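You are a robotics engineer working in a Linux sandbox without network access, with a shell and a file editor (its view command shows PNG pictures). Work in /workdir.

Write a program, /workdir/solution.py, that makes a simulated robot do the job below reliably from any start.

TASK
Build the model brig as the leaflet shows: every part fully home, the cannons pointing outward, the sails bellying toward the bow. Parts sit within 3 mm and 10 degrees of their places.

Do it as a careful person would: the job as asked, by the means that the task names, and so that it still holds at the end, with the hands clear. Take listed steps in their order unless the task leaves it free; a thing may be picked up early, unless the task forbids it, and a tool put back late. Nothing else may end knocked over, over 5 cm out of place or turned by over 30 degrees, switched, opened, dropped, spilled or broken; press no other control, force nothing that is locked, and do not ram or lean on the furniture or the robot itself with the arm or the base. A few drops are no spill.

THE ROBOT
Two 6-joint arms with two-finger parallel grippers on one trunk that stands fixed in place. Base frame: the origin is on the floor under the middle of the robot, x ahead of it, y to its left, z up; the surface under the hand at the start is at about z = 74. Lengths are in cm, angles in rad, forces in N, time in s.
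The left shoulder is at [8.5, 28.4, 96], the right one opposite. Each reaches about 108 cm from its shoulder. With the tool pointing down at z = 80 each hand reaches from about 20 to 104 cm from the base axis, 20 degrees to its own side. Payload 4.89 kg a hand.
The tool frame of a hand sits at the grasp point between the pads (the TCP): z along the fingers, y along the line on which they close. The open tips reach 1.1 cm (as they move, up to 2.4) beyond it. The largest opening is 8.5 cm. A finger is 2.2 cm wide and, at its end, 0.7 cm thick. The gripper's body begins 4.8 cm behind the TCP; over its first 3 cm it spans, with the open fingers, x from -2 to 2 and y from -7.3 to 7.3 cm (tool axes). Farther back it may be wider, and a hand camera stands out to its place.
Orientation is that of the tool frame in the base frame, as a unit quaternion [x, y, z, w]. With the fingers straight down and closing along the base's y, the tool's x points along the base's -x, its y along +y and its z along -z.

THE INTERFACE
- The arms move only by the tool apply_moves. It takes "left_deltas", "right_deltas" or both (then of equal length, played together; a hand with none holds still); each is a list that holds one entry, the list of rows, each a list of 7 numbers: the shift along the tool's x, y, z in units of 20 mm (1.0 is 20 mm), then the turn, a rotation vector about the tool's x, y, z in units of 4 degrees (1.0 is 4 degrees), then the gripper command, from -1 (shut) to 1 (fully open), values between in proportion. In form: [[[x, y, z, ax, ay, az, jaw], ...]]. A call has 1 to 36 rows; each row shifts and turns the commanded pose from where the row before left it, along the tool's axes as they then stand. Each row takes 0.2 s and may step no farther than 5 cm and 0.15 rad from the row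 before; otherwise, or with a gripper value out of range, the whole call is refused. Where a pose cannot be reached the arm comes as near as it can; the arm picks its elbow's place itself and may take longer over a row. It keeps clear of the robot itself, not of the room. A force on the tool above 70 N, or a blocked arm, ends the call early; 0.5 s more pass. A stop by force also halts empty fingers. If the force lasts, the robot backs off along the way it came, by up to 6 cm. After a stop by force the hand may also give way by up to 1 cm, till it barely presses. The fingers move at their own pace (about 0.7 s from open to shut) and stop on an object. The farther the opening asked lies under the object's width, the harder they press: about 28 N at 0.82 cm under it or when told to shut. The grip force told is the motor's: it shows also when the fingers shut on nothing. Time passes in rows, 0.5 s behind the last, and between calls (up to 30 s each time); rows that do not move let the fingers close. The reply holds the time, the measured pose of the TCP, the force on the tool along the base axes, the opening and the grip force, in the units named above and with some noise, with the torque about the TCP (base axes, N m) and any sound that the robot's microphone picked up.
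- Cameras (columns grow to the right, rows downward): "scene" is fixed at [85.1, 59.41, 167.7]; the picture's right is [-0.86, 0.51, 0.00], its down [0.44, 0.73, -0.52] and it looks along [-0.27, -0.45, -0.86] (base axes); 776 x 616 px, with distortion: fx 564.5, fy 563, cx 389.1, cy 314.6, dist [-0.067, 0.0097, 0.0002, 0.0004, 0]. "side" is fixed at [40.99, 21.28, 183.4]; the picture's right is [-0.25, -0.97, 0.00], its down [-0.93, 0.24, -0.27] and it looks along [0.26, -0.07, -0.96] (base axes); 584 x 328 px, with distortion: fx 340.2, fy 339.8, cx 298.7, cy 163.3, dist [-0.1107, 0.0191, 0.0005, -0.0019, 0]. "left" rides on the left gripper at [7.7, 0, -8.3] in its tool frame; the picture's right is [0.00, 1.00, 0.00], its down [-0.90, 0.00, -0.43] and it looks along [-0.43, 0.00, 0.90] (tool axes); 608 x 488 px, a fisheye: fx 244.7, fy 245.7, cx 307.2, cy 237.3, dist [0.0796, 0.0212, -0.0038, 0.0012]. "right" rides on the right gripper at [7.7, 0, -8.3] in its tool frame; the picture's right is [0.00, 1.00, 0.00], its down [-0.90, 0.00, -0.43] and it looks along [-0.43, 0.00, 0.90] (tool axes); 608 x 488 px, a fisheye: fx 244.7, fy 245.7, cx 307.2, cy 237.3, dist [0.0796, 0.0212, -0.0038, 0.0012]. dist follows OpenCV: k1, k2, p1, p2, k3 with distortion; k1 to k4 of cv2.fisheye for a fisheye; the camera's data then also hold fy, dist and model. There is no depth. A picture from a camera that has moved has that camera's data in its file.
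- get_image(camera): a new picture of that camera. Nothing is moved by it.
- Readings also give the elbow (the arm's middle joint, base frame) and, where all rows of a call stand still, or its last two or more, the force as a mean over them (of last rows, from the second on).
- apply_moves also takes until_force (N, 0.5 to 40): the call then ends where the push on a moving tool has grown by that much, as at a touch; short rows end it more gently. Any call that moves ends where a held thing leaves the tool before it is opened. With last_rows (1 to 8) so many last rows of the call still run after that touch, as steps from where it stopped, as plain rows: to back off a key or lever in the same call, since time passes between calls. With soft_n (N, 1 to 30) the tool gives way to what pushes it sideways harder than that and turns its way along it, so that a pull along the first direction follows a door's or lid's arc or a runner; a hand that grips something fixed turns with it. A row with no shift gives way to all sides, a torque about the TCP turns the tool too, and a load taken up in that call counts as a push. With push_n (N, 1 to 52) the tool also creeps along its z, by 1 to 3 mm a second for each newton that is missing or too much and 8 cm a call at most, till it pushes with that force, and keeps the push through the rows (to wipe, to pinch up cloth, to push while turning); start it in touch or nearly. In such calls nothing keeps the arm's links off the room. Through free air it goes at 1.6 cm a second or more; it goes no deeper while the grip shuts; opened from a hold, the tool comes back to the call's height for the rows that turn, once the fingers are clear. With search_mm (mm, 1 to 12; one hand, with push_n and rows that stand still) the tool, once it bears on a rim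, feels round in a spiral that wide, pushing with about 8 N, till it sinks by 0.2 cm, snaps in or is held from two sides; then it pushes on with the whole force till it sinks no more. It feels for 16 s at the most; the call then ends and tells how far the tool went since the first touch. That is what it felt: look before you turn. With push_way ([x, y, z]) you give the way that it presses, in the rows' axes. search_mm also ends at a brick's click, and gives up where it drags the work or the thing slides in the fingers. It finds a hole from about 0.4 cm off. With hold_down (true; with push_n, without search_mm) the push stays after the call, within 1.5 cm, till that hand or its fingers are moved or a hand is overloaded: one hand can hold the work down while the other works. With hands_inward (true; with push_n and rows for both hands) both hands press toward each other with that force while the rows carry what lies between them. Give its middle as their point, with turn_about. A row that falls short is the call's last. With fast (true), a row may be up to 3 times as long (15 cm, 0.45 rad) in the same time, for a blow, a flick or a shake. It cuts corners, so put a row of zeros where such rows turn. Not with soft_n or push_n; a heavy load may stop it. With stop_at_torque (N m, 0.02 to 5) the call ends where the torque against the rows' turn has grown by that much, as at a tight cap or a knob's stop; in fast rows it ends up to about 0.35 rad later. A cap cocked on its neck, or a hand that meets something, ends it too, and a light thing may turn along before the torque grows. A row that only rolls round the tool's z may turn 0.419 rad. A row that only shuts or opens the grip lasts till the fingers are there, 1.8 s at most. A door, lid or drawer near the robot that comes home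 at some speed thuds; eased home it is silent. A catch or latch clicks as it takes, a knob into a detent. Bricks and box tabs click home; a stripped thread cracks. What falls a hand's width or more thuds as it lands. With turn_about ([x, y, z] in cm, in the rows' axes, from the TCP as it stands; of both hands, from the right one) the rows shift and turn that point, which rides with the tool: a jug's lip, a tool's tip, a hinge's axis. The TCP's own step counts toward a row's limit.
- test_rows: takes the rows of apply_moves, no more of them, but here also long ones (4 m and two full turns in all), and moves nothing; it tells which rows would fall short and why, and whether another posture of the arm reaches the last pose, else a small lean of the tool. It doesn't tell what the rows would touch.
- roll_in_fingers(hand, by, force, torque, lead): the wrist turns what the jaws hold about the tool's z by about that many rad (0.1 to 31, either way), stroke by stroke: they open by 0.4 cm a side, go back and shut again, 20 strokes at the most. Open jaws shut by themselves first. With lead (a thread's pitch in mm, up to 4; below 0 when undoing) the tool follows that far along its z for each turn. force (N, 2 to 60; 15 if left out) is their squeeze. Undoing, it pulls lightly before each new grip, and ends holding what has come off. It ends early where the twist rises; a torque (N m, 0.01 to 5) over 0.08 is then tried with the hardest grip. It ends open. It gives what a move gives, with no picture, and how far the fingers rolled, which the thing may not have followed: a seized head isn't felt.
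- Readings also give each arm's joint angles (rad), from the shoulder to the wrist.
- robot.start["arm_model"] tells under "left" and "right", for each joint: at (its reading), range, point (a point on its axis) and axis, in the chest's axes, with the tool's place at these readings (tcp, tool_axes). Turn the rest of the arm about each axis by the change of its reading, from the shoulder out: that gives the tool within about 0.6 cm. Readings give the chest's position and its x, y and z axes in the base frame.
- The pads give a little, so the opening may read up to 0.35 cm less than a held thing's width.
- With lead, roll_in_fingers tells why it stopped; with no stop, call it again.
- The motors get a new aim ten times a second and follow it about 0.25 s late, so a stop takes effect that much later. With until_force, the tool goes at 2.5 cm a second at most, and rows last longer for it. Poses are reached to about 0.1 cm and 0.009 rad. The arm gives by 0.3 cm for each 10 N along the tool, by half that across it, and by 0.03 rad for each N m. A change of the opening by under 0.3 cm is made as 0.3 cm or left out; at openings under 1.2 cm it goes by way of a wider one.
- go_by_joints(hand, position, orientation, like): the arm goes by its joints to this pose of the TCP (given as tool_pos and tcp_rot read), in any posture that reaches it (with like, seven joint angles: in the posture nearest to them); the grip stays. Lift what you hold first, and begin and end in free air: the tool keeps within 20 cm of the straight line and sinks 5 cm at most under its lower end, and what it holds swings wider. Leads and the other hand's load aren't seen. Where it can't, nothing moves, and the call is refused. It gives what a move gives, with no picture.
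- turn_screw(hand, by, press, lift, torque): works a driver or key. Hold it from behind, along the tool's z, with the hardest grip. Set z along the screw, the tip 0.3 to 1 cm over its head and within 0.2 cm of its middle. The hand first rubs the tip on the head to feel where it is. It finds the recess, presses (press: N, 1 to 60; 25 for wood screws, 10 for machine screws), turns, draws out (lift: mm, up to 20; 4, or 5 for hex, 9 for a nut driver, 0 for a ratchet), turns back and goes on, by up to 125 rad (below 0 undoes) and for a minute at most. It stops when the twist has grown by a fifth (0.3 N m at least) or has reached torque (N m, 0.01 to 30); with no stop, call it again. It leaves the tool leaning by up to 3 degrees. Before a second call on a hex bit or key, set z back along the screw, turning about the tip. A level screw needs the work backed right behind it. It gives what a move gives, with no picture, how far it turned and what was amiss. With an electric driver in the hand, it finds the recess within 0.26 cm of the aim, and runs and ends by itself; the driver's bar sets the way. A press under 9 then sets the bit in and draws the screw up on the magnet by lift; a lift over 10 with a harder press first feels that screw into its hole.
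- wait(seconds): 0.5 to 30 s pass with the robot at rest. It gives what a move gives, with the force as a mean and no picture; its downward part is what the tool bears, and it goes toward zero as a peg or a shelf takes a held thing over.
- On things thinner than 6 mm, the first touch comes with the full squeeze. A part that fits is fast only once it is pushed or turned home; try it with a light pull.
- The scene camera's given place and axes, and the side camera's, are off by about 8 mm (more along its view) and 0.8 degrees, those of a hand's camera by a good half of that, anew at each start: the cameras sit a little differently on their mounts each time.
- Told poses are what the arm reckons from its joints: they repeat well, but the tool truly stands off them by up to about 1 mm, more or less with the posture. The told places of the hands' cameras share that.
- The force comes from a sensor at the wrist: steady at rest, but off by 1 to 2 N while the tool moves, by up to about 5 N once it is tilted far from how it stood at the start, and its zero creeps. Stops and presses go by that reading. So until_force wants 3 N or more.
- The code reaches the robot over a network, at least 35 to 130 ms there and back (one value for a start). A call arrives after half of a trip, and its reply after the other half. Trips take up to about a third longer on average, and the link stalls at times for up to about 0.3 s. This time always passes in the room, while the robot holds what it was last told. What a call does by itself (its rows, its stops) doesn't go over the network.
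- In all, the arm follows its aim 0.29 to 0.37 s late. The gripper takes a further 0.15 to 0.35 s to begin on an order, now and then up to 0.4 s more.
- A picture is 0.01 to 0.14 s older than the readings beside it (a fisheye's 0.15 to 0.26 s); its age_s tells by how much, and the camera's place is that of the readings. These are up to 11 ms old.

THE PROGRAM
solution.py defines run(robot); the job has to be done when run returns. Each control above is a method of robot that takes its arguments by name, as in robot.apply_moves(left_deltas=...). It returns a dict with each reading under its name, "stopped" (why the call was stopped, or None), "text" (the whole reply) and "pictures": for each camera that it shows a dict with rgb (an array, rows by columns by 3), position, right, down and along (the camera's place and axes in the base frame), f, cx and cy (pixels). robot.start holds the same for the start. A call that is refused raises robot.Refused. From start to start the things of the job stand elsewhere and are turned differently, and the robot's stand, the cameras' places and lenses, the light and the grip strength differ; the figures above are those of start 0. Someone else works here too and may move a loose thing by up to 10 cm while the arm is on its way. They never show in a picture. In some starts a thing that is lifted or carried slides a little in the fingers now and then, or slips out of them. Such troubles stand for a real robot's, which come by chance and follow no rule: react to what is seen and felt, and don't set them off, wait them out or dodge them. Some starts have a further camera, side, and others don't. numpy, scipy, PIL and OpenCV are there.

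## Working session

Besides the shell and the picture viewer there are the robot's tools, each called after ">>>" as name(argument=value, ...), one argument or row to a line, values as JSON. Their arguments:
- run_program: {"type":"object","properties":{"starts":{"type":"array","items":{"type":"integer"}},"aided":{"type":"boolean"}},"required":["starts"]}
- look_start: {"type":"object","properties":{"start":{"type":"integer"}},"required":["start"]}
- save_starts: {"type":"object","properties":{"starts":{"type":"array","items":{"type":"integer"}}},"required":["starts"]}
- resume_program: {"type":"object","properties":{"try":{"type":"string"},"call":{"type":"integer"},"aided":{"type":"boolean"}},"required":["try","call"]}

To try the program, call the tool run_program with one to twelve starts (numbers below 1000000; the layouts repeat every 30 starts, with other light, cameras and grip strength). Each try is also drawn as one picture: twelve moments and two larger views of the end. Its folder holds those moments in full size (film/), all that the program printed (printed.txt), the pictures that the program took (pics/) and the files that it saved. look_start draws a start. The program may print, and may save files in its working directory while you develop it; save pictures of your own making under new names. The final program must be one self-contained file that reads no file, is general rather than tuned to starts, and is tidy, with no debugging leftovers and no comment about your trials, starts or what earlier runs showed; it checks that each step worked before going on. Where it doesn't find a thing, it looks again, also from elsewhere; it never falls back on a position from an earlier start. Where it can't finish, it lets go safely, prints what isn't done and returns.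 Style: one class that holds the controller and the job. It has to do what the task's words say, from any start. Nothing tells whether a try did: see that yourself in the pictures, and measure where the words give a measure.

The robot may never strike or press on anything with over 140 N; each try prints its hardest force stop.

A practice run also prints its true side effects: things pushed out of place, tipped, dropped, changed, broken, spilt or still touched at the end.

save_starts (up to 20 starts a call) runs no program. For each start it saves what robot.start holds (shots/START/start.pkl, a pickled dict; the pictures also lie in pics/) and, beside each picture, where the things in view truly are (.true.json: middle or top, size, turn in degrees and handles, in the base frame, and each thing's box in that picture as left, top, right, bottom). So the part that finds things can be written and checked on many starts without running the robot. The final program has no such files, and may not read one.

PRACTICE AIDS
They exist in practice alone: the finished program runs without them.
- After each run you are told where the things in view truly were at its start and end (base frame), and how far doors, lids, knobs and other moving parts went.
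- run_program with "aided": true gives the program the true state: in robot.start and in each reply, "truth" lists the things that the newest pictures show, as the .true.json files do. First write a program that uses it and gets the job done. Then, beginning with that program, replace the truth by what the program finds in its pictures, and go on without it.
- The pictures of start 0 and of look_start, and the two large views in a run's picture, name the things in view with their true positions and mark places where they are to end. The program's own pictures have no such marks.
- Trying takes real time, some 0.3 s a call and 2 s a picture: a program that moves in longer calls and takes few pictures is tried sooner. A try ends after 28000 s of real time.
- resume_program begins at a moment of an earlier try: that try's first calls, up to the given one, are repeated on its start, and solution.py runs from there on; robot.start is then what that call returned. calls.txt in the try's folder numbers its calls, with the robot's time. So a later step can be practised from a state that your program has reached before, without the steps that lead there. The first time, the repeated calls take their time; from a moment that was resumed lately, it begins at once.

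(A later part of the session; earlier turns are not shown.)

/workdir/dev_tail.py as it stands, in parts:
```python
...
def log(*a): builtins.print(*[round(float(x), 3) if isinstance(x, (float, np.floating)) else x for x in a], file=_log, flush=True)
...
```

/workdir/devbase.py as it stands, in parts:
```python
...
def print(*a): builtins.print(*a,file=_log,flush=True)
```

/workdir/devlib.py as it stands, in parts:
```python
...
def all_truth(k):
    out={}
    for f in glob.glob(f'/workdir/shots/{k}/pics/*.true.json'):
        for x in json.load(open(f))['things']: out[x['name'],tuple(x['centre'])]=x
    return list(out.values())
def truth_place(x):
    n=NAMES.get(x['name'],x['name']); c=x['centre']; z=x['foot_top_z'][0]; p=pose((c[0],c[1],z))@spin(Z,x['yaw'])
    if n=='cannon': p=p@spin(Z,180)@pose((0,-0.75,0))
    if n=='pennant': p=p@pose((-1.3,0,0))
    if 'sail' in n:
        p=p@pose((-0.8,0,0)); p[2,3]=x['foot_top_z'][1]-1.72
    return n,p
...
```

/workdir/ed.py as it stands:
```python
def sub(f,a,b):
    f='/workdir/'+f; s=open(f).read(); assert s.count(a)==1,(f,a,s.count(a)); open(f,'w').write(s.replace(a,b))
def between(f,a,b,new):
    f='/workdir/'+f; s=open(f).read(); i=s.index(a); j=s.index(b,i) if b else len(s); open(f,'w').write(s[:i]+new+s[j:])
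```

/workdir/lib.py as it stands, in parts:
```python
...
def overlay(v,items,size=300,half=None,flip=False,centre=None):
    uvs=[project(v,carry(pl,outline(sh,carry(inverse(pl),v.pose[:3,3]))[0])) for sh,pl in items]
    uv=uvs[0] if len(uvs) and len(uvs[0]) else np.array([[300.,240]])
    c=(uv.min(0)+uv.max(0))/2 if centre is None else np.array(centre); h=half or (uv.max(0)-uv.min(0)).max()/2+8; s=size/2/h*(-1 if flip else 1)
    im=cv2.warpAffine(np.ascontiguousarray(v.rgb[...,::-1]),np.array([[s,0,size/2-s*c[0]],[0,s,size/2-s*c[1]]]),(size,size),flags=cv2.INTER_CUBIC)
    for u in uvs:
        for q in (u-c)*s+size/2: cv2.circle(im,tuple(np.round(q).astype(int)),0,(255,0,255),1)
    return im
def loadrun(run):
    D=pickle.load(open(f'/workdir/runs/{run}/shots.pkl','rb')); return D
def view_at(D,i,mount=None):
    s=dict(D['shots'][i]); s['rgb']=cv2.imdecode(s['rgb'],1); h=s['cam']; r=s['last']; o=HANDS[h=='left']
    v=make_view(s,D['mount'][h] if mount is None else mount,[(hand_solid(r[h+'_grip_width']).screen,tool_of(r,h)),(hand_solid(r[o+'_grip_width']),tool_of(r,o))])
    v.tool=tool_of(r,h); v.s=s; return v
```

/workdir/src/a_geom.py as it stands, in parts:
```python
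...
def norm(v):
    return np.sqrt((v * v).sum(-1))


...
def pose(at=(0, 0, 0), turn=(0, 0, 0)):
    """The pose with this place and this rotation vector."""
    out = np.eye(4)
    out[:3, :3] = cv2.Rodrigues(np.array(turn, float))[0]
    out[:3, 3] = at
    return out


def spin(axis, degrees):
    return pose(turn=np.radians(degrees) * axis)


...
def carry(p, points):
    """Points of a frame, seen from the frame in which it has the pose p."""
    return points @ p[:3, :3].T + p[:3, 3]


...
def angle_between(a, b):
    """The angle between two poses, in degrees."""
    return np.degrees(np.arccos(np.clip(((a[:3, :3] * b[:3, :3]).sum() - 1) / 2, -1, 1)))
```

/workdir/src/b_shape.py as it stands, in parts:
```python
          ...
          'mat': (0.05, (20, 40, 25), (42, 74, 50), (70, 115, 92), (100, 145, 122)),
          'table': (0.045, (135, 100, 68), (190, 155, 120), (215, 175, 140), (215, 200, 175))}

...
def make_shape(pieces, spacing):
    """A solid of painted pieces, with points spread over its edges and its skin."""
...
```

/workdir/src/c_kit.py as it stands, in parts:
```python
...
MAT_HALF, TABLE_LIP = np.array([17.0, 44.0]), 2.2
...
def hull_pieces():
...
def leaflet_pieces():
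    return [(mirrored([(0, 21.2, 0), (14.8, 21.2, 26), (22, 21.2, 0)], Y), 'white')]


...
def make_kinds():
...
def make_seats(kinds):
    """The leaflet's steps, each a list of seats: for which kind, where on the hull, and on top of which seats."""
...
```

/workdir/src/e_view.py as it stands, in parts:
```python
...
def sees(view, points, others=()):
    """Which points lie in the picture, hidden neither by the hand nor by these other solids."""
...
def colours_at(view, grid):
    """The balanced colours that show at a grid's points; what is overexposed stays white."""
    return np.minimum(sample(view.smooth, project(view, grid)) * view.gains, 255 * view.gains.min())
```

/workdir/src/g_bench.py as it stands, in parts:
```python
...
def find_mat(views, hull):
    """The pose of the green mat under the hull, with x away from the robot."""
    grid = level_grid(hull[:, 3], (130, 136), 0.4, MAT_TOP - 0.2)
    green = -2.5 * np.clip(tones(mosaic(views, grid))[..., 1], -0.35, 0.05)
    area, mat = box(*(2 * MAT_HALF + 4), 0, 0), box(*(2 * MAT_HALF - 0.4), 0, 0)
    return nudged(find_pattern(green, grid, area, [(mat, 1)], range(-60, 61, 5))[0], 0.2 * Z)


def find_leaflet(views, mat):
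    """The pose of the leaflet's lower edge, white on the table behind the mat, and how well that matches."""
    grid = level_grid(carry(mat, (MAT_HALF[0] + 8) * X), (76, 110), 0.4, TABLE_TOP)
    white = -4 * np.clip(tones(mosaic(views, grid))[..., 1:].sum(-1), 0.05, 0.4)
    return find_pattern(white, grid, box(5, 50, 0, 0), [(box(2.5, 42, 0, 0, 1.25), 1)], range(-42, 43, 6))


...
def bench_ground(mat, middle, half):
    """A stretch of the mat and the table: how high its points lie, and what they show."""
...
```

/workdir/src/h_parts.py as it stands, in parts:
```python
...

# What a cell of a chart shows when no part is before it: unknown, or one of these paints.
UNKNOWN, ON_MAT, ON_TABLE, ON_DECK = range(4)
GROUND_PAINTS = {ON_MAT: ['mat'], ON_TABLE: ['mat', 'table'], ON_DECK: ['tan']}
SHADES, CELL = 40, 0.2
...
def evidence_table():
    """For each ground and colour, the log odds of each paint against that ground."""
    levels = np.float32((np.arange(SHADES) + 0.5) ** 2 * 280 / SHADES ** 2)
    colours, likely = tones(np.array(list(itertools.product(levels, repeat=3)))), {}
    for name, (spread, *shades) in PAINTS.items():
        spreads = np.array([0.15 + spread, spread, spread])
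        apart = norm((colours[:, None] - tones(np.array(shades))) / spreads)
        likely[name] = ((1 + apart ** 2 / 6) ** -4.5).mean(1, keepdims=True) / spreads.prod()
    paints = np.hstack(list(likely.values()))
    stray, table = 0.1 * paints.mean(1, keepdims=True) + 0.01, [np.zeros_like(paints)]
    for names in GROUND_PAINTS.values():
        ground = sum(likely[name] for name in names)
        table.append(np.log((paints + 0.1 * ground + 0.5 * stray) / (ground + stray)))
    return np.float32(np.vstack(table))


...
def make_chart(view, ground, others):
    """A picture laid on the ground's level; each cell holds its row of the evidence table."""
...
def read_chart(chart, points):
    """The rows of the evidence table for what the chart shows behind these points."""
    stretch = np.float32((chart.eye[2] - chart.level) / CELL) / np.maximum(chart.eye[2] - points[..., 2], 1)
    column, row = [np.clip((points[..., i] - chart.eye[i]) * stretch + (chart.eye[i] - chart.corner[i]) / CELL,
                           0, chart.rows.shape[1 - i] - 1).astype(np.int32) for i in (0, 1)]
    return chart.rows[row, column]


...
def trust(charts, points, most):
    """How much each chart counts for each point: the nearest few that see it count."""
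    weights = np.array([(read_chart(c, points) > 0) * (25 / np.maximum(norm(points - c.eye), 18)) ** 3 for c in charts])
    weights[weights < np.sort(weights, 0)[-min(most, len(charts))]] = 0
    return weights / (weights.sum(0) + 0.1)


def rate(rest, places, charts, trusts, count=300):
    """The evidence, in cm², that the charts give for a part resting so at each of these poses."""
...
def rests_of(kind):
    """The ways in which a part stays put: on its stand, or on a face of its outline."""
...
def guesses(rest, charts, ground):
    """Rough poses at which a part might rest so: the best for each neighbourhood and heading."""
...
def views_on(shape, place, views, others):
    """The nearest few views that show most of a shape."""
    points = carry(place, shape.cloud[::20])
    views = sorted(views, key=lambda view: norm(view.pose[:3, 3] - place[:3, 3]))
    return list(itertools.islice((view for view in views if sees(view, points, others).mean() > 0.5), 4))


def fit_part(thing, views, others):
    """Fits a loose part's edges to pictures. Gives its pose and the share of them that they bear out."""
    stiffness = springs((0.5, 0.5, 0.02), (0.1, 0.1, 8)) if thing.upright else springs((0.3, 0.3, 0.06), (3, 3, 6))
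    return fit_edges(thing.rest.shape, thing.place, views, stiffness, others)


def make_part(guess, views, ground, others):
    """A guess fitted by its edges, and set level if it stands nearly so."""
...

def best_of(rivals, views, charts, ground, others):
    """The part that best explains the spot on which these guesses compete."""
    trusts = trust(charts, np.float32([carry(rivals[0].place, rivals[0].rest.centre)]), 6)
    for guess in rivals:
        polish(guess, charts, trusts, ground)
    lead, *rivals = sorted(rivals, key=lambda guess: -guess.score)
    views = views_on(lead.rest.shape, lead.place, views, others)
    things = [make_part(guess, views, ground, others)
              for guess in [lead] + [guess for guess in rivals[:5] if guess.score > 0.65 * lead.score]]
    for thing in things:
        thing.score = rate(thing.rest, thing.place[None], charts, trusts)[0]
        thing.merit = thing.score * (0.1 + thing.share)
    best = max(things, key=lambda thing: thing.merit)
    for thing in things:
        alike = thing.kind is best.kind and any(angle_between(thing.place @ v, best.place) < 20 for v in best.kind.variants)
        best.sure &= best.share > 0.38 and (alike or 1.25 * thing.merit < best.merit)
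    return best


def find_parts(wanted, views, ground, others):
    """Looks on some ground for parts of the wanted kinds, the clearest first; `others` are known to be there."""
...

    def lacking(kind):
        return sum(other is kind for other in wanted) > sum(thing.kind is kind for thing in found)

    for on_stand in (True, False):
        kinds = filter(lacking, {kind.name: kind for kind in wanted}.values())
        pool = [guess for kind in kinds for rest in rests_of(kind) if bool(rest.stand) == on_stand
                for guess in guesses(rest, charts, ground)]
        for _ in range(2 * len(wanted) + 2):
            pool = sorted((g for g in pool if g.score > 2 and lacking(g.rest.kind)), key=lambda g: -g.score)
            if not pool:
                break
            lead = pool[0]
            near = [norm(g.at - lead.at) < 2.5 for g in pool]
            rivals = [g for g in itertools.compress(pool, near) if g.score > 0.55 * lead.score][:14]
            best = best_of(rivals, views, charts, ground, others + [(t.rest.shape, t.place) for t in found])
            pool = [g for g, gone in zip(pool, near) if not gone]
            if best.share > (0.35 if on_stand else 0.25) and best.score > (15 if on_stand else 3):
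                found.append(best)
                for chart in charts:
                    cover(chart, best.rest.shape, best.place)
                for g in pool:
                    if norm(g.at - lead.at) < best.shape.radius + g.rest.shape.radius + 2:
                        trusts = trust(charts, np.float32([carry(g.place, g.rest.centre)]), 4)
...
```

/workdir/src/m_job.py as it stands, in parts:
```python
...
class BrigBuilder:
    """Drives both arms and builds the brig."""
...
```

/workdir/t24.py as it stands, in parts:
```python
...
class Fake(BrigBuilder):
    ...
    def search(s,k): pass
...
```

View /workdir/o.png

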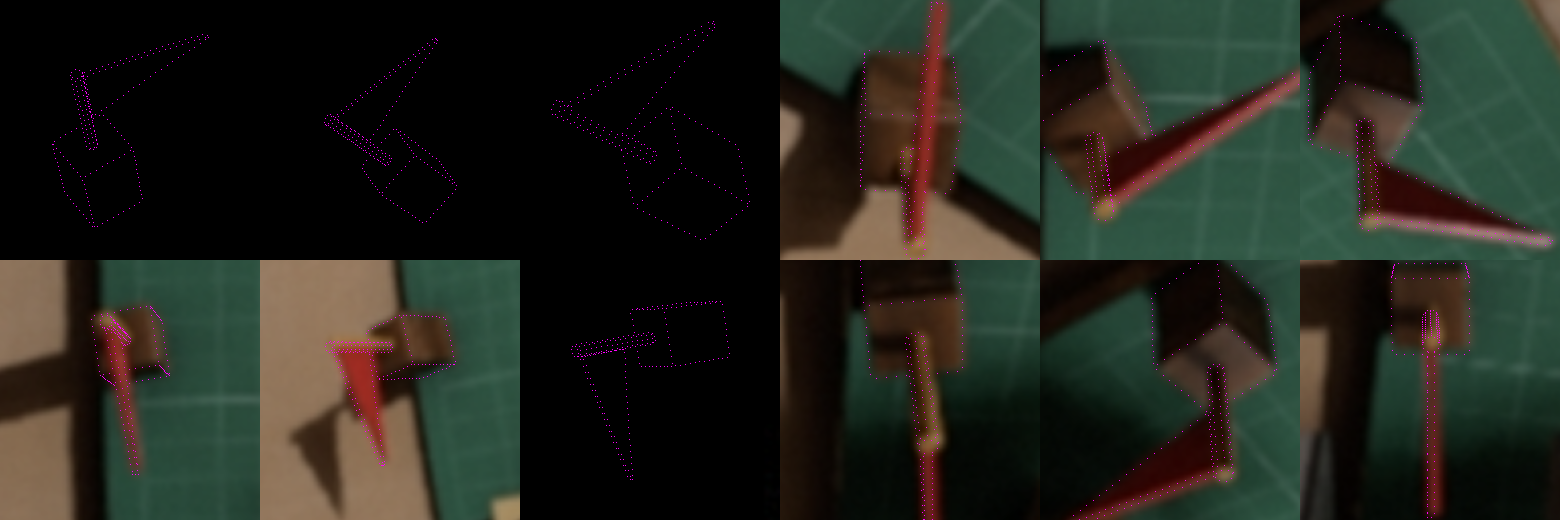

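```bash
cd /workdir && cat > t27.py <<'E'
from devlib import *
D=loadrun('019_start67'); b=BrigBuilder(Record(start={})); k=b.kinds['pennant']
P=[pose((50.92,-38.69,74.79))@spin(Z,122.9),pose((69.77,-38.59,74.78))@spin(Z,7.3)]
rest=[r for r in rests_of(k) if r.place[2,2]>0.99][0]
rows=[]
for name,idx,half in (('survey',range(22),None),('s1',range(83,93),None),('s2',range(102,112),None),('s3',range(121,131),None),('ex',range(131,134),7)):
    V=[view_at(D,i) for i in idx]; w=D['shots'][idx[-1]+1]['world']
    others=[(b.hull.shape if n=='hull' else b.kinds[n].shape,p) for n,p,l in w if n and n!='pennant']
    g=bench_ground(D['mat'],D['mat'][:3,3],MAT_HALF+13) if not half else bench_ground(D['mat'],P[0][:3,3],7)
    charts=[make_chart(v,g,others) for v in V]; G=[x for r in rests_of(k) for x in guesses(r,charts,g)]
    ims=[]
    for p in P[:1 if half else 2]:
        c=np.float32([carry(p,rest.centre)]); tr=trust(charts,c,4); odds=evidence_table()[:, np.unique(rest.shape.skin_paint)].max(1)
        lik=(tr*[np.minimum(odds[read_chart(ch,c)],2) for ch in charts]).sum(0)
        vs=views_on(k.shape,p,V,others)
        print(name,'likely',lik,'rate',rate(rest,p[None],charts,tr),'share',fit_part(Record(rest=rest,place=p,upright=True),vs,others)[1],len(vs),'guesses',[(round(x.score,1),round(x.place[2,2],1)) for x in sorted(G,key=lambda x:-x.score) if norm(x.at[:2]-p[:2,3])<2.5][:5])
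        ims+=[overlay(v,[(k.shape,p)],200,half=32) for v in vs]; ims+=[np.zeros((200,200,3),np.uint8)]*(-len(ims)%4)
    print('  top',[(round(x.score,1),x.at[:2].round(0)) for x in sorted(G,key=lambda x:-x.score)[:12]])
    rows.append(np.hstack(ims+[np.zeros((200,200,3),np.uint8)]*(8-len(ims))))
cv2.imwrite('o.png',np.vstack(rows))
E
python3 t27.py | sed 's/np.float[0-9]*//g; s/array//g'
```

```text
survey likely [1.857] rate [11.479] share 0.3909994321578585 4 guesses [((13.8), (0.0)), ((13.6), (0.0)), ((12.2), (0.6)), ((11.6), (0.0)), ((11.5), (1.0))]
survey likely [1.911] rate [10.52] share 0.40630891527897256 4 guesses [((10.4), (0.0)), ((10.3), (0.0)), ((10.2), (1.0)), ((10.1), (0.6)), ((10.0), (0.0))]
  top [((14.0), ([ 94., -24.])), ((13.8), ([ 51., -40.])), ((13.6), ([ 51., -41.])), ((13.0), ([ 94., -24.])), ((13.0), ([ 94., -24.])), ((12.9), ([ 94., -24.])), ((12.6), ([ 94., -24.])), ((12.6), ([ 51., -42.])), ((12.6), ([ 94., -24.])), ((12.4), ([ 94., -24.])), ((12.2), ([ 51., -40.])), ((12.0), ([ 94., -24.]))]
s1 likely [1.786] rate [9.351] share 0.4033051189975273 2 guesses [((13.5), (0.0)), ((12.7), (0.0)), ((11.6), (0.6)), ((11.0), (0.0)), ((10.8), (0.0))]
s1 likely [1.877] rate [10.958] share 0.3640256544189409 4 guesses [((11.0), (1.0)), ((10.1), (0.0)), ((9.8), (0.0)), ((9.6), (0.6)), ((9.3), (1.0))]
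  top [((16.0), ([ 79., -40.])), ((15.3), ([ 78., -40.])), ((14.3), ([ 77., -40.])), ((14.2), ([ 75., -40.])), ((14.0), ([ 77., -40.])), ((13.8), ([ 79., -41.])), ((13.6), ([ 94., -24.])), ((13.5), ([ 51., -41.])), ((13.4), ([ 81., -40.])), ((13.3), ([ 78., -41.])), ((13.3), ([ 94., -24.])), ((13.1), ([ 79., -40.]))]
s2 likely [1.774] rate [8.796] share 0.3525478950116459 2 guesses [((12.1), (0.0)), ((11.7), (0.6)), ((11.6), (0.6)), ((11.4), (0.0)), ((11.1), (0.0))]
s2 likely [1.845] rate [10.356] share 0.3802048972136926 3 guesses [((12.7), (0.0)), ((12.3), (0.0)), ((12.2), (0.0)), ((11.7), (0.0)), ((11.1), (0.0))]
  top [((15.7), ([ 79., -41.])), ((15.5), ([ 77., -40.])), ((14.8), ([ 79., -40.])), ((14.8), ([ 81., -40.])), ((14.5), ([ 75., -40.])), ((14.3), ([ 79., -41.])), ((14.1), ([ 78., -41.])), ((14.0), ([ 79., -40.])), ((14.0), ([ 78., -40.])), ((13.4), ([ 94., -24.])), ((13.3), ([ 81., -40.])), ((13.3), ([ 78., -40.]))]
s3 likely [1.83] rate [12.959] share 0.4200025238801102 4 guesses [((13.1), (0.0)), ((12.4), (1.0)), ((11.9), (0.0)), ((11.6), (0.0)), ((11.5), (0.6))]
s3 likely [1.83] rate [12.68] share 0.4007407065272014 4 guesses [((12.8), (1.0)), ((11.2), (0.0)), ((9.7), (0.0)), ((9.6), (0.0)), ((8.7), (0.0))]
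  top [((14.9), ([ 94., -24.])), ((14.9), ([ 94., -24.])), ((14.9), ([ 94., -24.])), ((14.5), ([ 94., -24.])), ((14.4), ([ 79., -40.])), ((14.3), ([ 81., -40.])), ((14.2), ([ 94., -24.])), ((14.2), ([ 94., -24.])), ((13.3), ([ 78., -40.])), ((13.3), ([ 79., -40.])), ((13.3), ([ 94., -25.])), ((13.3), ([ 78., -40.]))]
ex likely [1.975] rate [11.942] share 0.41201025465028135 3 guesses [((15.6), (0.0)), ((13.2), (0.0)), ((12.9), (1.0)), ((12.7), (0.6)), ((12.5), (0.0))]
  top [((15.6), ([ 51., -40.])), ((14.8), ([ 51., -42.])), ((13.2), ([ 51., -40.])), ((12.9), ([ 51., -40.])), ((12.8), ([ 51., -41.])), ((12.7), ([ 51., -40.])), ((12.5), ([ 51., -40.])), ((11.9), ([ 51., -41.])), ((11.8), ([ 51., -40.])), ((11.8), ([ 51., -41.])), ((11.8), ([ 51., -40.])), ((11.8), ([ 51., -40.]))]
```

View /workdir/o.png

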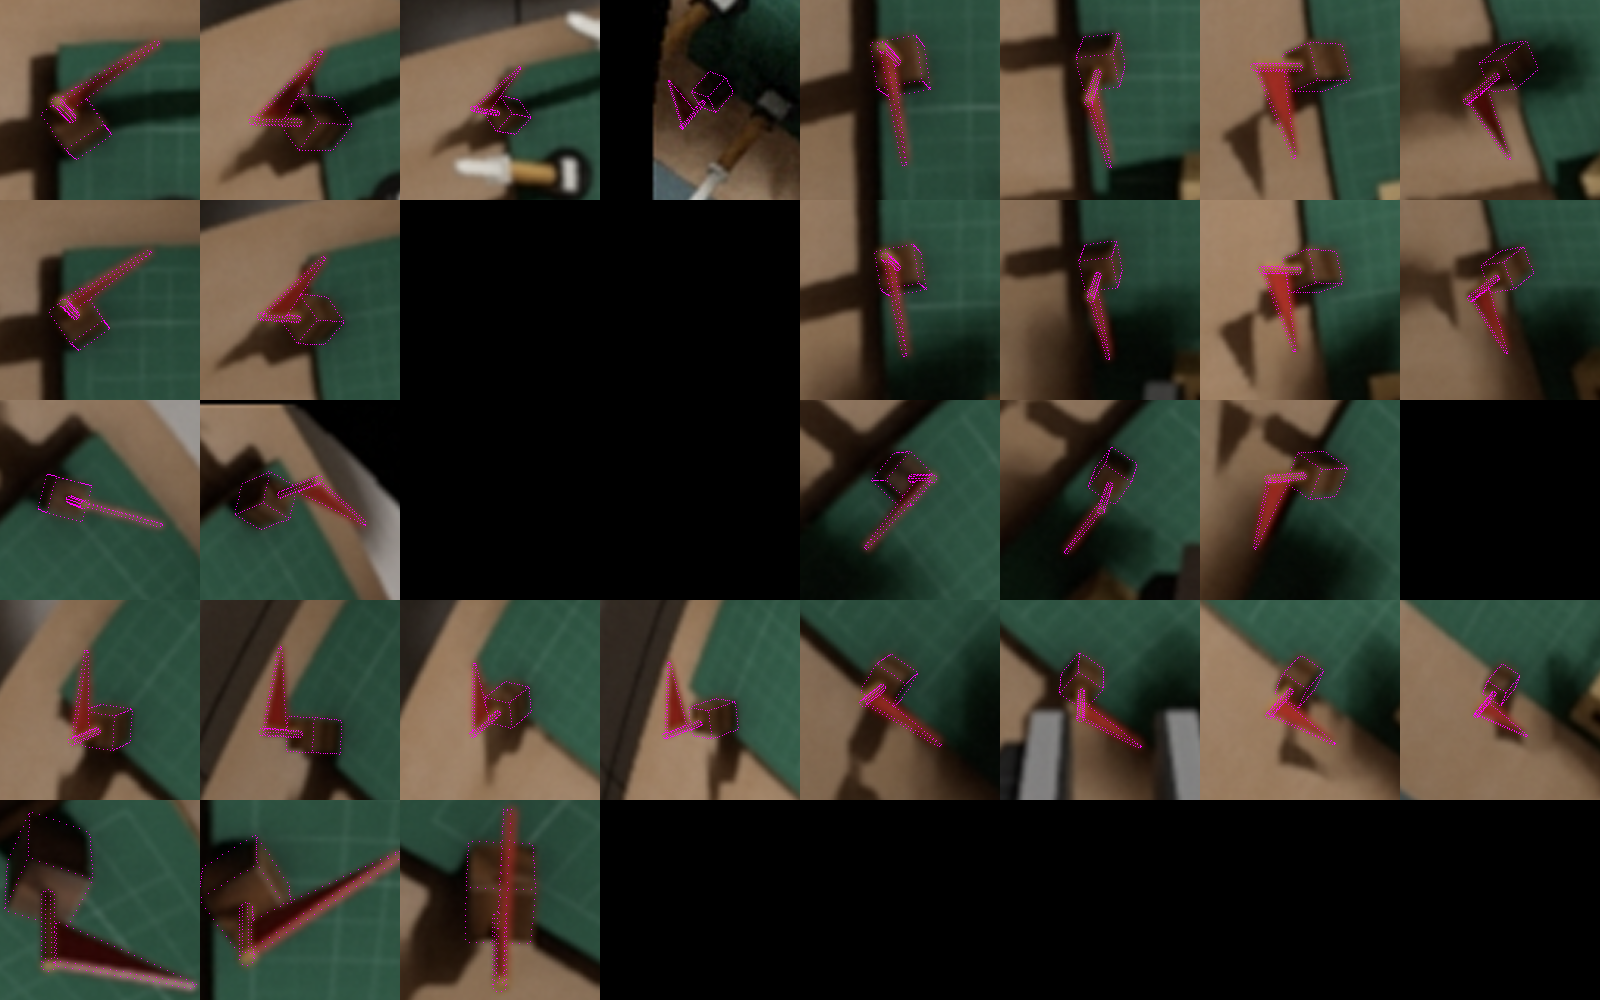

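```bash
cd /workdir && cat t8.py; ls runs/*/shots.pkl | tr '\n' ' '; cat > t28.py <<'E'
from devlib import *
for r,pts in (('019_start67',[(79,-40.3),(77,-40.2),(94,-24),(51,-41.5),(92,-22),(88,-35),(60,-45)]),('019_start76',[(89,-40.3),(104,-24),(102,-22)])):
    D=loadrun(r)
    for q in pts:
        q=np.array([*q,74.]); V=sorted([view_at(D,i) for i in range(12,22)],key=lambda v:norm(v.pose[:3,3]-q))[:3]
        print(q,[colours_at(v,q[None,None])[0,0].round() for v in V if sees(v,q[None])[0]])
E
python3 t28.py | sed 's/array//g; s/, dtype=float32//g'
```

```text
from devlib import *
import lib
kinds=make_kinds(); hs=make_shape(hull_pieces(),0.5); ls=make_shape(leaflet_pieces(),1.2)
wanted=[s.kind for st in make_seats(kinds) for s in st]
V_=len(sys.argv)==2
lib.DEBUG=lambda lead,T: V_ and print('  lead',lead.at[:2].round(1),*[f'| {b.kind.name} {(-b.place[2,:3]).round(1)+0} y{np.degrees(np.arctan2(b.place[1,0],b.place[0,0])):.0f} {b.score:.1f} {b.share:.2f}' for b in T])
for r in sys.argv[1:]:
    D=loadrun(r); hull=D['hull']; V=[view_at(D,i) for i in range(20)]; t=time.process_time()
    m=find_mat(V,hull); mq=0; l,q=find_leaflet(V,m)
    print('==',r,'mat',m[:2,3]-hull[:2,3],np.degrees(turn_of(m)[2]).round(1),round(mq,2),'leaf',l[:2,3]-hull[:2,3],round(q,2))
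    g=bench_ground(m,m[:3,3],MAT_HALF+13); F=find_parts(wanted,V,g,[(hs,hull),(ls,l)]); t=time.process_time()-t
    left=list(F); bad=[]
    for x in D['truth']:
        if x['centre'][2]>82: continue
        n,p=truth_place(x); c=[f for f in left if f.kind.name==n and norm(carry(f.place,f.shape.middle)[:2]-x['centre'][:2])<1.2]
        if not c: bad.append(f"MISSED {n} {x['centre']} {x['tilt']}"); continue
        f=c[0]; left=[o for o in left if o is not f]; tilt=np.degrees(np.arccos(np.clip(f.place[2,2],-1,1)))
        a=min(angle_between(f.place,p@v) for v in f.kind.variants); d=f.place[:3,3]-p[:3,3]
        if (x['tilt']>5 and abs(tilt-x['tilt'])>5) or (x['tilt']<=5 and (a>5 or norm(d)>0.35)) or f.share<0.35: bad.append(f"{n} tilt {x['tilt']}/{tilt:.0f} ang {a:.0f} d {d.round(2)} sc {f.score:.0f} sh {f.share:.2f} sure {f.sure}")
    print('  cpu',round(t,1),'found',len(F),'unsure',[f.kind.name for f in F if not f.sure],'extra',[(f.kind.name,f.place[:3,3].round(1).tolist(),float(round(f.place[2,2],2)),round(f.score),float(round(f.share,2))) for f in left if len(left)>1]); print(*['    '+b+'\n' for b in bad],end='')
    ims=[]
    for f in F:
        v=min([v for v in V if sees(v,carry(f.place,f.shape.cloud[::20]),[(hs,hull)]).mean()>0.8] or V,key=lambda v:norm(v.pose[:3,3]-f.place[:3,3])); ims.append(overlay(v,[(f.shape,f.place)],200))
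    mont(ims,f'v/det_{r}.png',9)
runs/004_start0/shots.pkl runs/005_start0/shots.pkl runs/006_start0/shots.pkl runs/006_start10/shots.pkl runs/006_start3/shots.pkl runs/007_start0/shots.pkl runs/008_start0/shots.pkl runs/009_start0/shots.pkl runs/009_start1/shots.pkl runs/010_start0/shots.pkl runs/010_start1/shots.pkl runs/010_start7/shots.pkl runs/010_start9/shots.pkl runs/012_start33/shots.pkl runs/012_start34/shots.pkl runs/012_start35/shots.pkl runs/012_start36/shots.pkl runs/012_start42/shots.pkl runs/012_start44/shots.pkl runs/012_start45/shots.pkl runs/012_start47/shots.pkl runs/012_start50/shots.pkl runs/012_start53/shots.pkl runs/012_start56/shots.pkl runs/012_start58/shots.pkl runs/013_start33/shots.pkl runs/013_start34/shots.pkl runs/013_start35/shots.pkl runs/013_start45/shots.pkl runs/014_start33/shots.pkl runs/014_start37/shots.pkl runs/014_start44/shots.pkl runs/014_start46/shots.pkl runs/014_start47/shots.pkl runs/014_start50/shots.pkl runs/017_start33/shots.pkl runs/017_start46/shots.pkl runs/018_start31/shots.pkl runs/018_start32/shots.pkl runs/019_start67/shots.pkl runs/019_start72/shots.pkl runs/019_start74/shots.pkl runs/019_start76/shots.pkl runs/019_start77/shots.pkl runs/019_start80/shots.pkl [ 79.  -40.3  74. ] [([35., 19.,  9.]), ([50., 30., 16.]), ([46., 30., 17.])]
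[ 77.  -40.2  74. ] [([28., 15.,  7.]), ([34., 19., 10.]), ([197., 137.,  72.])]
[ 94. -24.  74.] [([53., 31., 18.]), ([62., 38., 23.]), ([105.,  93.,  83.])]
[ 51.  -41.5  74. ] [([57., 34., 19.]), ([61., 35., 19.])]
[ 92. -22.  74.] [([162., 127., 105.]), ([178., 141., 117.]), ([154., 127., 104.])]
[ 88. -35.  74.] [([204., 157., 127.]), ([196., 151., 121.]), ([144., 116.,  97.])]
[ 60. -45.  74.] [([202., 156., 125.]), ([188., 146., 115.])]
[ 89.  -40.3  74. ] [([55., 35., 21.]), ([61., 41., 25.]), ([62., 37., 17.])]
[104. -24.  74.] [([218., 202., 191.]), ([227., 212., 201.]), ([211., 200., 188.])]
[102. -22.  74.] [([176., 148., 126.]), ([171., 145., 128.]), ([133., 114.,  97.])]
```

```bash
cd /workdir && cat > t8.py <<'E'
from devlib import *
import re
kinds=make_kinds(); hs=make_shape(hull_pieces(),0.5); ls=make_shape(leaflet_pieces(),1.2)
wanted=[s.kind for st in make_seats(kinds) for s in st]
for r in sys.argv[1:]:
    D=loadrun(r); L=open(f'runs/{r}/log.txt').read(); m=re.search(r'DISCOVER (\d+) views',L)
    n=int(m[1]) if m else 20; last=int(re.findall(r'picture (\d+)',L[:m.start()])[-1]) if m else 19
    V=[view_at(D,i) for i in range(last+1-n,last+1)]; t=time.process_time()
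    w=[p for nm,p,_ in V[-1].s.get('world',[]) if nm=='hull']; hull=w[0] if w else D['hull']
    m=find_mat(V,hull); l,q=find_leaflet(V,m)
    g=bench_ground(m,m[:3,3],MAT_HALF+13); F=find_parts(wanted,V,g,[(hs,hull),(ls,l)]); t=time.process_time()-t
    left=list(F); bad=[]
    for x in all_truth(int(r.split('start')[1])%30):
        n,p=truth_place(x); c=[f for f in left if f.kind.name==n and norm(carry(f.place,f.shape.middle)[:2]-x['centre'][:2])<1.2]
        if not c: bad.append(f"MISSED {n} {x['centre']} {x['tilt']}"); continue
        f=c[0]; left=[o for o in left if o is not f]; tilt=np.degrees(np.arccos(np.clip(f.place[2,2],-1,1)))
        a=min(angle_between(f.place,p@v) for v in f.kind.variants); d=f.place[:3,3]-p[:3,3]
        if (x['tilt']>5 and abs(tilt-x['tilt'])>8) or (x['tilt']<=5 and (a>6 or norm(d)>0.35)): bad.append(f"{n} tilt {x['tilt']}/{tilt:.0f} ang {a:.0f} d {d.round(2)} sc {f.score:.0f} sh {f.share:.2f} sure {f.sure}")
    print(r,'cpu',round(t,1),'n',len(F),'unsure',sum(not f.sure for f in F),'extra',[(f.kind.name,f.place[:3,3].round().tolist(),float(round(f.place[2,2],2)),round(f.score),float(round(f.share,2))) for f in left],*['\n      '+b for b in bad],flush=True)
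E
cat > det.sh <<'E'
cd /workdir; R=$(ls -d runs/01[2-9]_* runs/02*_* 2>/dev/null | grep -v "015_\|016_\|013_start33" | xargs -n1 basename | while read r; do [ -f runs/$r/shots.pkl ] && echo $r; done | awk -F_ '!s[$2]++')
A=$(echo "$R" | awk 'NR%2'); B=$(echo "$R" | awk 'NR%2==0'); python3 t8.py $A > h1.txt 2>&1 & python3 t8.py $B > h2.txt 2>&1; wait; cat h1.txt h2.txt | cut -c1-200
E
bash det.sh
```

```text
012_start33 cpu 31.4 n 17 unsure 4 extra [('pennant', [61.0, -15.0, 75.0], 1.0, 10, 0.54)] 
      pennant tilt 0/90 ang 177 d [-0.02  0.58  0.57] sc 8 sh 0.49 sure False
012_start35 cpu 12.3 n 17 unsure 3 extra [('pennant', [50.0, -40.0, 75.0], 1.0, 9, 0.4)]
012_start42 cpu 12.6 n 17 unsure 5 extra [('cannon', [83.0, 36.0, 74.0], 0.95, 17, 0.48), ('pennant', [51.0, -32.0, 75.0], 1.0, 10, 0.48)] 
      MISSED cannon [83.9, 35.4, 75.4] 21
012_start45 cpu 21.0 n 17 unsure 3 extra [('pennant', [85.0, -39.0, 75.0], 1.0, 11, 0.53)]
012_start50 cpu 16.1 n 17 unsure 5 extra [('pennant', [53.0, -15.0, 75.0], 1.0, 8, 0.43)] 
      cannon tilt 0/9 ang 9 d [0.12 0.22 0.06] sc 14 sh 0.47 sure False
012_start56 cpu 13.4 n 17 unsure 5 extra [('pennant', [53.0, -41.0, 75.0], 1.0, 10, 0.41)]
014_start37 cpu 14.2 n 17 unsure 4 extra [('pennant', [51.0, -39.0, 75.0], 1.0, 9, 0.55)]
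018_start31 cpu 12.4 n 17 unsure 3 extra [('pennant', [57.0, -16.0, 75.0], 1.0, 9, 0.57)]
019_start67 cpu 20.7 n 15 unsure 2 extra [] 
      MISSED pennant [71.0, -38.4, 76.8] 0
019_start74 cpu 12.1 n 17 unsure 3 extra [('pennant', [61.0, -21.0, 75.0], 1.0, 10, 0.42)]
019_start77 cpu 17.4 n 17 unsure 4 extra [('pennant', [81.0, -18.0, 75.0], 1.0, 9, 0.64)]
012_start34 cpu 17.6 n 17 unsure 2 extra [('pennant', [53.0, -25.0, 75.0], 1.0, 9, 0.48)]
012_start36 cpu 12.5 n 17 unsure 2 extra [('pennant', [58.0, -44.0, 75.0], 1.0, 12, 0.55)]
012_start44 cpu 12.9 n 17 unsure 3 extra [('pennant', [61.0, -21.0, 75.0], 1.0, 10, 0.52)]
012_start47 cpu 11.9 n 17 unsure 4 extra [('pennant', [81.0, -18.0, 75.0], 1.0, 11, 0.63)]
012_start53 cpu 13.2 n 17 unsure 4 extra [('pennant', [64.0, -46.0, 75.0], 1.0, 10, 0.4)]
012_start58 cpu 12.4 n 17 unsure 5 extra [('pennant', [63.0, -49.0, 75.0], 1.0, 9, 0.57)]
014_start46 cpu 12.4 n 17 unsure 4 extra [('pennant', [92.0, -21.0, 75.0], 1.0, 8, 0.55)]
018_start32 cpu 12.0 n 17 unsure 5 extra [('pennant', [61.0, -41.0, 75.0], 1.0, 10, 0.53)]
019_start72 cpu 13.9 n 17 unsure 4 extra [('cannon', [83.0, 36.0, 74.0], 0.95, 14, 0.5), ('pennant', [51.0, -32.0, 75.0], 1.0, 11, 0.44)] 
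      MISSED cannon [83.9, 35.4, 75.4] 21
019_start76 cpu 18.8 n 17 unsure 3 extra [('pennant', [92.0, -20.0, 75.0], 1.0, 9, 0.55)] 
      topmast tilt 0/0 ang 10 d [-0.04  0.24 -0.04] sc 28 sh 0.42 sure True
019_start80 cpu 13.1 n 17 unsure 6 extra [('pennant', [53.0, -15.0, 75.0], 1.0, 9, 0.4)] 
      cannon tilt 0/9 ang 9 d [-0.12  0.25  0.13] sc 16 sh 0.68 sure False
```

```bash
cd /workdir && cp -r src old/src4 && python3 - <<'E'
from ed import *
sub('src/h_parts.py','''GROUND_PAINTS = {ON_MAT: ['mat'], ON_TABLE: ['mat', 'table'], ON_DECK: ['tan']}''','''GROUND_PAINTS = {ON_MAT: {'mat': 1}, ON_TABLE: {'mat': 1, 'table': 1, 'brown': 0.15}, ON_DECK: {'tan': 1}}''')
sub('src/h_parts.py','''# What a cell of a chart shows when no part is before it: unknown, or one of these paints.''','''# What a cell of a chart shows when no part is before it: unknown, or a mix of paints (shadows on wood are brown).''')
sub('src/h_parts.py','''    for names in GROUND_PAINTS.values():
        ground = sum(likely[name] for name in names)''','''    for mix in GROUND_PAINTS.values():
        ground = sum(weight * likely[name] for name, weight in mix.items())''')
sub('src/h_parts.py','''def best_of(rivals,''','''def foremost(rivals, each, share):
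    """The guesses that come within this share of the best score, at most so many for each rest."""
    ranked = sorted(rivals, key=lambda guess: -guess.score)
    return ranked[:1] + [guess for i, guess in enumerate(ranked) if i and guess.score > share * ranked[0].score
                         and sum(other.rest is guess.rest for other in ranked[:i]) < each]


def best_of(rivals,''')
sub('src/h_parts.py','''    lead, *rivals = sorted(rivals, key=lambda guess: -guess.score)
    views = views_on(lead.rest.shape, lead.place, views, others)
    things = [make_part(guess, views, ground, others)
              for guess in [lead] + [guess for guess in rivals[:5] if guess.score > 0.65 * lead.score]]
''','''    rivals = foremost(rivals, 2, 0.65)[:8]
    views = views_on(rivals[0].rest.shape, rivals[0].place, views, others)
    things = [make_part(guess, views, ground, others) for guess in rivals]
''')
sub('src/h_parts.py','''            rivals = [g for g in itertools.compress(pool, near) if g.score > 0.55 * lead.score][:14]
''','''            rivals = foremost(itertools.compress(pool, near), 4, 0.55)[:16]
''')
sub('src/h_parts.py','range(2 * len(wanted) + 2)','range(2 * len(wanted) + 8)')
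E
bash det.sh
```

```text
012_start33 cpu 28.3 n 17 unsure 4 extra [('pennant', [61.0, -15.0, 75.0], 1.0, 10, 0.54)] 
      pennant tilt 0/76 ang 177 d [-0.01  0.66  0.44] sc 8 sh 0.46 sure False
012_start35 cpu 12.2 n 17 unsure 3 extra [('pennant', [50.0, -40.0, 75.0], 1.0, 9, 0.4)]
012_start42 cpu 11.7 n 17 unsure 5 extra [('cannon', [83.0, 36.0, 74.0], 0.95, 16, 0.48), ('pennant', [51.0, -32.0, 75.0], 1.0, 10, 0.48)] 
      MISSED cannon [83.9, 35.4, 75.4] 21
012_start45 cpu 18.4 n 17 unsure 3 extra [('pennant', [85.0, -39.0, 75.0], 1.0, 11, 0.53)]
012_start50 cpu 15.0 n 17 unsure 5 extra [('pennant', [53.0, -15.0, 75.0], 1.0, 8, 0.43)] 
      cannon tilt 0/9 ang 9 d [0.12 0.22 0.06] sc 12 sh 0.47 sure False
012_start56 cpu 11.4 n 17 unsure 5 extra [('pennant', [53.0, -41.0, 75.0], 1.0, 10, 0.41)]
014_start37 cpu 11.8 n 17 unsure 4 extra [('pennant', [51.0, -39.0, 75.0], 1.0, 8, 0.55)]
018_start31 cpu 10.6 n 17 unsure 3 extra [('pennant', [57.0, -16.0, 75.0], 1.0, 9, 0.57)]
019_start67 cpu 14.5 n 17 unsure 4 extra [('pennant', [51.0, -39.0, 75.0], 0.91, 8, 0.3)]
019_start74 cpu 10.4 n 17 unsure 3 extra [('pennant', [61.0, -21.0, 75.0], 1.0, 10, 0.42)]
019_start77 cpu 14.6 n 17 unsure 4 extra [('pennant', [81.0, -18.0, 75.0], 1.0, 8, 0.64)]
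012_start34 cpu 16.1 n 17 unsure 2 extra [('pennant', [53.0, -25.0, 75.0], 1.0, 9, 0.48)]
012_start36 cpu 11.4 n 17 unsure 2 extra [('pennant', [58.0, -44.0, 75.0], 1.0, 12, 0.55)]
012_start44 cpu 11.6 n 17 unsure 3 extra [('pennant', [61.0, -21.0, 75.0], 1.0, 10, 0.52)]
012_start47 cpu 11.2 n 17 unsure 4 extra [('pennant', [81.0, -18.0, 75.0], 1.0, 10, 0.63)]
012_start53 cpu 11.1 n 16 unsure 3 extra [('pennant', [64.0, -46.0, 75.0], 1.0, 10, 0.4)] 
      MISSED helm [59.6, -52.7, 74.9] 90
012_start58 cpu 10.9 n 17 unsure 5 extra [('pennant', [63.0, -49.0, 75.0], 1.0, 8, 0.57)]
014_start46 cpu 10.6 n 17 unsure 4 extra [('pennant', [92.0, -21.0, 75.0], 1.0, 5, 0.54)]
018_start32 cpu 10.8 n 17 unsure 5 extra [('pennant', [61.0, -41.0, 75.0], 1.0, 10, 0.53)]
019_start72 cpu 11.3 n 17 unsure 4 extra [('cannon', [83.0, 36.0, 75.0], 0.95, 13, 0.51), ('pennant', [51.0, -32.0, 75.0], 1.0, 11, 0.44)] 
      MISSED cannon [83.9, 35.4, 75.4] 21
019_start76 cpu 14.9 n 17 unsure 3 extra [('pennant', [92.0, -20.0, 75.0], 1.0, 5, 0.54)] 
      topmast tilt 0/0 ang 10 d [-0.04  0.24 -0.04] sc 28 sh 0.42 sure True
019_start80 cpu 11.2 n 17 unsure 6 extra [('pennant', [53.0, -15.0, 75.0], 1.0, 9, 0.4)] 
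      cannon tilt 0/9 ang 9 d [-0.12  0.25  0.13] sc 15 sh 0.68 sure False
```

```bash
cd /workdir && for w in 0.0 0.05 0.09; do sed -i "s/'brown': [0-9.]*}, ON_DECK/'brown': $w}, ON_DECK/" src/h_parts.py; echo w=$w; (python3 t8.py 019_start67 019_start76 > h1.txt & python3 t8.py 012_start53 012_start58 > h2.txt; wait); cat h1.txt h2.txt | cut -c1-200; done
```

```text
w=0.0
019_start67 cpu 19.6 n 17 unsure 5 extra [('helm', [47.0, -21.0, 75.0], -0.16, 14, 0.26), ('pennant', [52.0, -3.0, 75.0], 1.0, 9, 0.26)] 
      MISSED helm [51.4, -3.4, 76.8] 0
019_start76 cpu 16.4 n 17 unsure 3 extra [('pennant', [92.0, -20.0, 75.0], 1.0, 9, 0.55)] 
      topmast tilt 0/0 ang 10 d [-0.04  0.24 -0.04] sc 28 sh 0.42 sure True
012_start53 cpu 13.2 n 17 unsure 4 extra [('pennant', [64.0, -46.0, 75.0], 1.0, 10, 0.4)]
012_start58 cpu 11.4 n 17 unsure 5 extra [('pennant', [63.0, -49.0, 75.0], 1.0, 9, 0.57)]
w=0.05
019_start67 cpu 18.8 n 17 unsure 4 extra [('pennant', [51.0, -43.0, 74.0], 0.15, 7, 0.26)]
019_start76 cpu 15.9 n 17 unsure 3 extra [('pennant', [92.0, -20.0, 75.0], 1.0, 7, 0.54)] 
      topmast tilt 0/0 ang 10 d [-0.04  0.24 -0.04] sc 28 sh 0.42 sure True
012_start53 cpu 12.9 n 17 unsure 4 extra [('pennant', [64.0, -46.0, 75.0], 1.0, 10, 0.4)]
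012_start58 cpu 11.4 n 17 unsure 5 extra [('pennant', [63.0, -49.0, 75.0], 1.0, 8, 0.57)]
w=0.09
019_start67 cpu 16.3 n 17 unsure 5 extra [('helm', [51.0, -39.0, 76.0], -0.35, 9, 0.28), ('pennant', [52.0, -3.0, 75.0], 1.0, 9, 0.26)] 
      MISSED helm [51.4, -3.4, 76.8] 0
019_start76 cpu 15.4 n 17 unsure 3 extra [('pennant', [92.0, -20.0, 75.0], 1.0, 6, 0.54)] 
      topmast tilt 0/0 ang 10 d [-0.04  0.24 -0.04] sc 28 sh 0.42 sure True
012_start53 cpu 12.4 n 17 unsure 4 extra [('pennant', [64.0, -46.0, 75.0], 1.0, 10, 0.4)]
012_start58 cpu 10.9 n 17 unsure 5 extra [('pennant', [63.0, -49.0, 75.0], 1.0, 8, 0.57)]
```

```bash
cd /workdir && sed -i "s/'brown': [0-9.]*}, ON_DECK/'brown': 0.15}, ON_DECK/" src/h_parts.py && cat > t29.py <<'E'
import devlib,lib,sys
old=lib.best_of
def spy(rivals,views,charts,ground,others):
    lead=rivals[0]; s0=lead.score; b=old(rivals,views,charts,ground,others)
    print(f'  lead {lead.rest.kind.name} {lead.at[:2].round(0)} {s0:.1f} -> {b.kind.name} up{b.place[2,2]:.2f} {b.place[:2,3].round(1)} sc {b.score:.1f} sh {b.share:.2f}'); return b
lib.best_of=spy
exec(open('t8.py').read())
E
python3 t29.py 012_start53 019_start67 | grep -v "sail\|mast\|house\|boat" | cut -c1-150
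```

```text
  lead cannon [44. 11.] 17.1 -> cannon up1.00 [44.  10.7] sc 19.9 sh 0.49
  lead cannon [50.  4.] 15.7 -> cannon up1.00 [50.7  4.1] sc 18.7 sh 0.43
  lead cannon [52. -1.] 15.6 -> cannon up1.00 [51.6 -0.5] sc 16.8 sh 0.46
  lead cannon [44. 18.] 12.1 -> cannon up1.00 [43.2 17.5] sc 17.5 sh 0.46
  lead helm [ 48. -44.] 10.7 -> pennant up1.00 [ 47.8 -42.8] sc 9.9 sh 0.45
  lead pennant [ 64. -46.] 9.4 -> pennant up1.00 [ 64.2 -46.3] sc 9.5 sh 0.40
  lead helm [ 59. -51.] 2.9 -> helm up0.11 [ 58.3 -50. ] sc 3.4 sh 0.20
012_start53 cpu 12.1 n 16 unsure 3 extra [('pennant', [64.0, -46.0, 75.0], 1.0, 10, 0.4)] 
      MISSED helm [59.6, -52.7, 74.9] 90
  lead cannon [55.  2.] 17.5 -> cannon up1.00 [55.7  2.7] sc 18.9 sh 0.40
  lead cannon [61. 14.] 16.6 -> cannon up1.00 [61.3 13.8] sc 20.1 sh 0.62
  lead cannon [52. 17.] 14.6 -> cannon up1.00 [52.8 16.7] sc 14.5 sh 0.45
  lead helm [ 51. -40.] 13.9 -> pennant up0.91 [ 50.8 -38.5] sc 7.6 sh 0.30
  lead helm [51. -3.] 13.3 -> helm up1.00 [51.4 -3.4] sc 16.8 sh 0.38
  lead cannon [48. 28.] 10.4 -> cannon up1.00 [48.3 28.5] sc 10.5 sh 0.59
  lead pennant [ 70. -39.] 7.8 -> pennant up1.00 [ 69.7 -38.6] sc 8.6 sh 0.41
019_start67 cpu 13.3 n 17 unsure 4 extra [('pennant', [51.0, -39.0, 75.0], 0.91, 8, 0.3)]
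```

```bash
cd /workdir && python3 - <<'E'
from ed import *
sub('src/b_shape.py','''(215, 200, 175))}''','''(215, 200, 175)),
          'shadow': (0.06, (35, 20, 10), (57, 35, 20))}''')
sub('src/h_parts.py',"'brown': 0.15}","'shadow': 0.1}")
sub('src/h_parts.py','unknown, or a mix of paints (shadows on wood are brown).','unknown, or one of these mixes of paints.')
E
python3 t29.py 012_start53 019_start67 | grep -v "sail\|mast\|house\|boat\|cannon" | cut -c1-150; bash det.sh | grep -v "n 17 unsure . extra \[('pennant', [^)]*, 1.0, [^)]*)\] *$"
```

```text
  lead helm [ 48. -44.] 10.6 -> pennant up1.00 [ 47.8 -42.8] sc 9.8 sh 0.45
  lead pennant [ 64. -46.] 9.4 -> pennant up1.00 [ 64.2 -46.3] sc 9.5 sh 0.40
  lead helm [ 59. -51.] 2.6 -> helm up0.12 [ 58.3 -50. ] sc 3.1 sh 0.19
012_start53 cpu 12.0 n 16 unsure 3 extra [('pennant', [64.0, -46.0, 75.0], 1.0, 9, 0.4)] 
      MISSED helm [59.6, -52.7, 74.9] 90
  lead helm [51. -3.] 12.1 -> helm up1.00 [51.4 -3.4] sc 16.1 sh 0.35
  lead pennant [ 70. -39.] 7.2 -> pennant up1.00 [ 69.7 -38.6] sc 8.0 sh 0.41
  lead pennant [ 51. -39.] 6.5 -> pennant up1.00 [ 50.9 -38.6] sc 7.4 sh 0.45
019_start67 cpu 12.5 n 17 unsure 5 extra [('pennant', [51.0, -39.0, 75.0], 1.0, 7, 0.45)]
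      pennant tilt 0/76 ang 177 d [-0.01  0.66  0.44] sc 8 sh 0.46 sure False
012_start42 cpu 11.5 n 17 unsure 5 extra [('cannon', [83.0, 36.0, 74.0], 0.95, 17, 0.48), ('pennant', [51.0, -32.0, 75.0], 1.0, 10, 0.48)] 
      MISSED cannon [83.9, 35.4, 75.4] 21
      cannon tilt 0/9 ang 9 d [0.12 0.22 0.06] sc 13 sh 0.47 sure False
012_start53 cpu 11.3 n 16 unsure 3 extra [('pennant', [64.0, -46.0, 75.0], 1.0, 9, 0.4)] 
      MISSED helm [59.6, -52.7, 74.9] 90
019_start72 cpu 12.0 n 17 unsure 4 extra [('cannon', [83.0, 36.0, 74.0], 0.95, 14, 0.5), ('pennant', [51.0, -32.0, 75.0], 1.0, 10, 0.44)] 
      MISSED cannon [83.9, 35.4, 75.4] 21
      topmast tilt 0/0 ang 10 d [-0.04  0.24 -0.04] sc 29 sh 0.42 sure True
      cannon tilt 0/9 ang 9 d [-0.12  0.25  0.13] sc 16 sh 0.68 sure False
```

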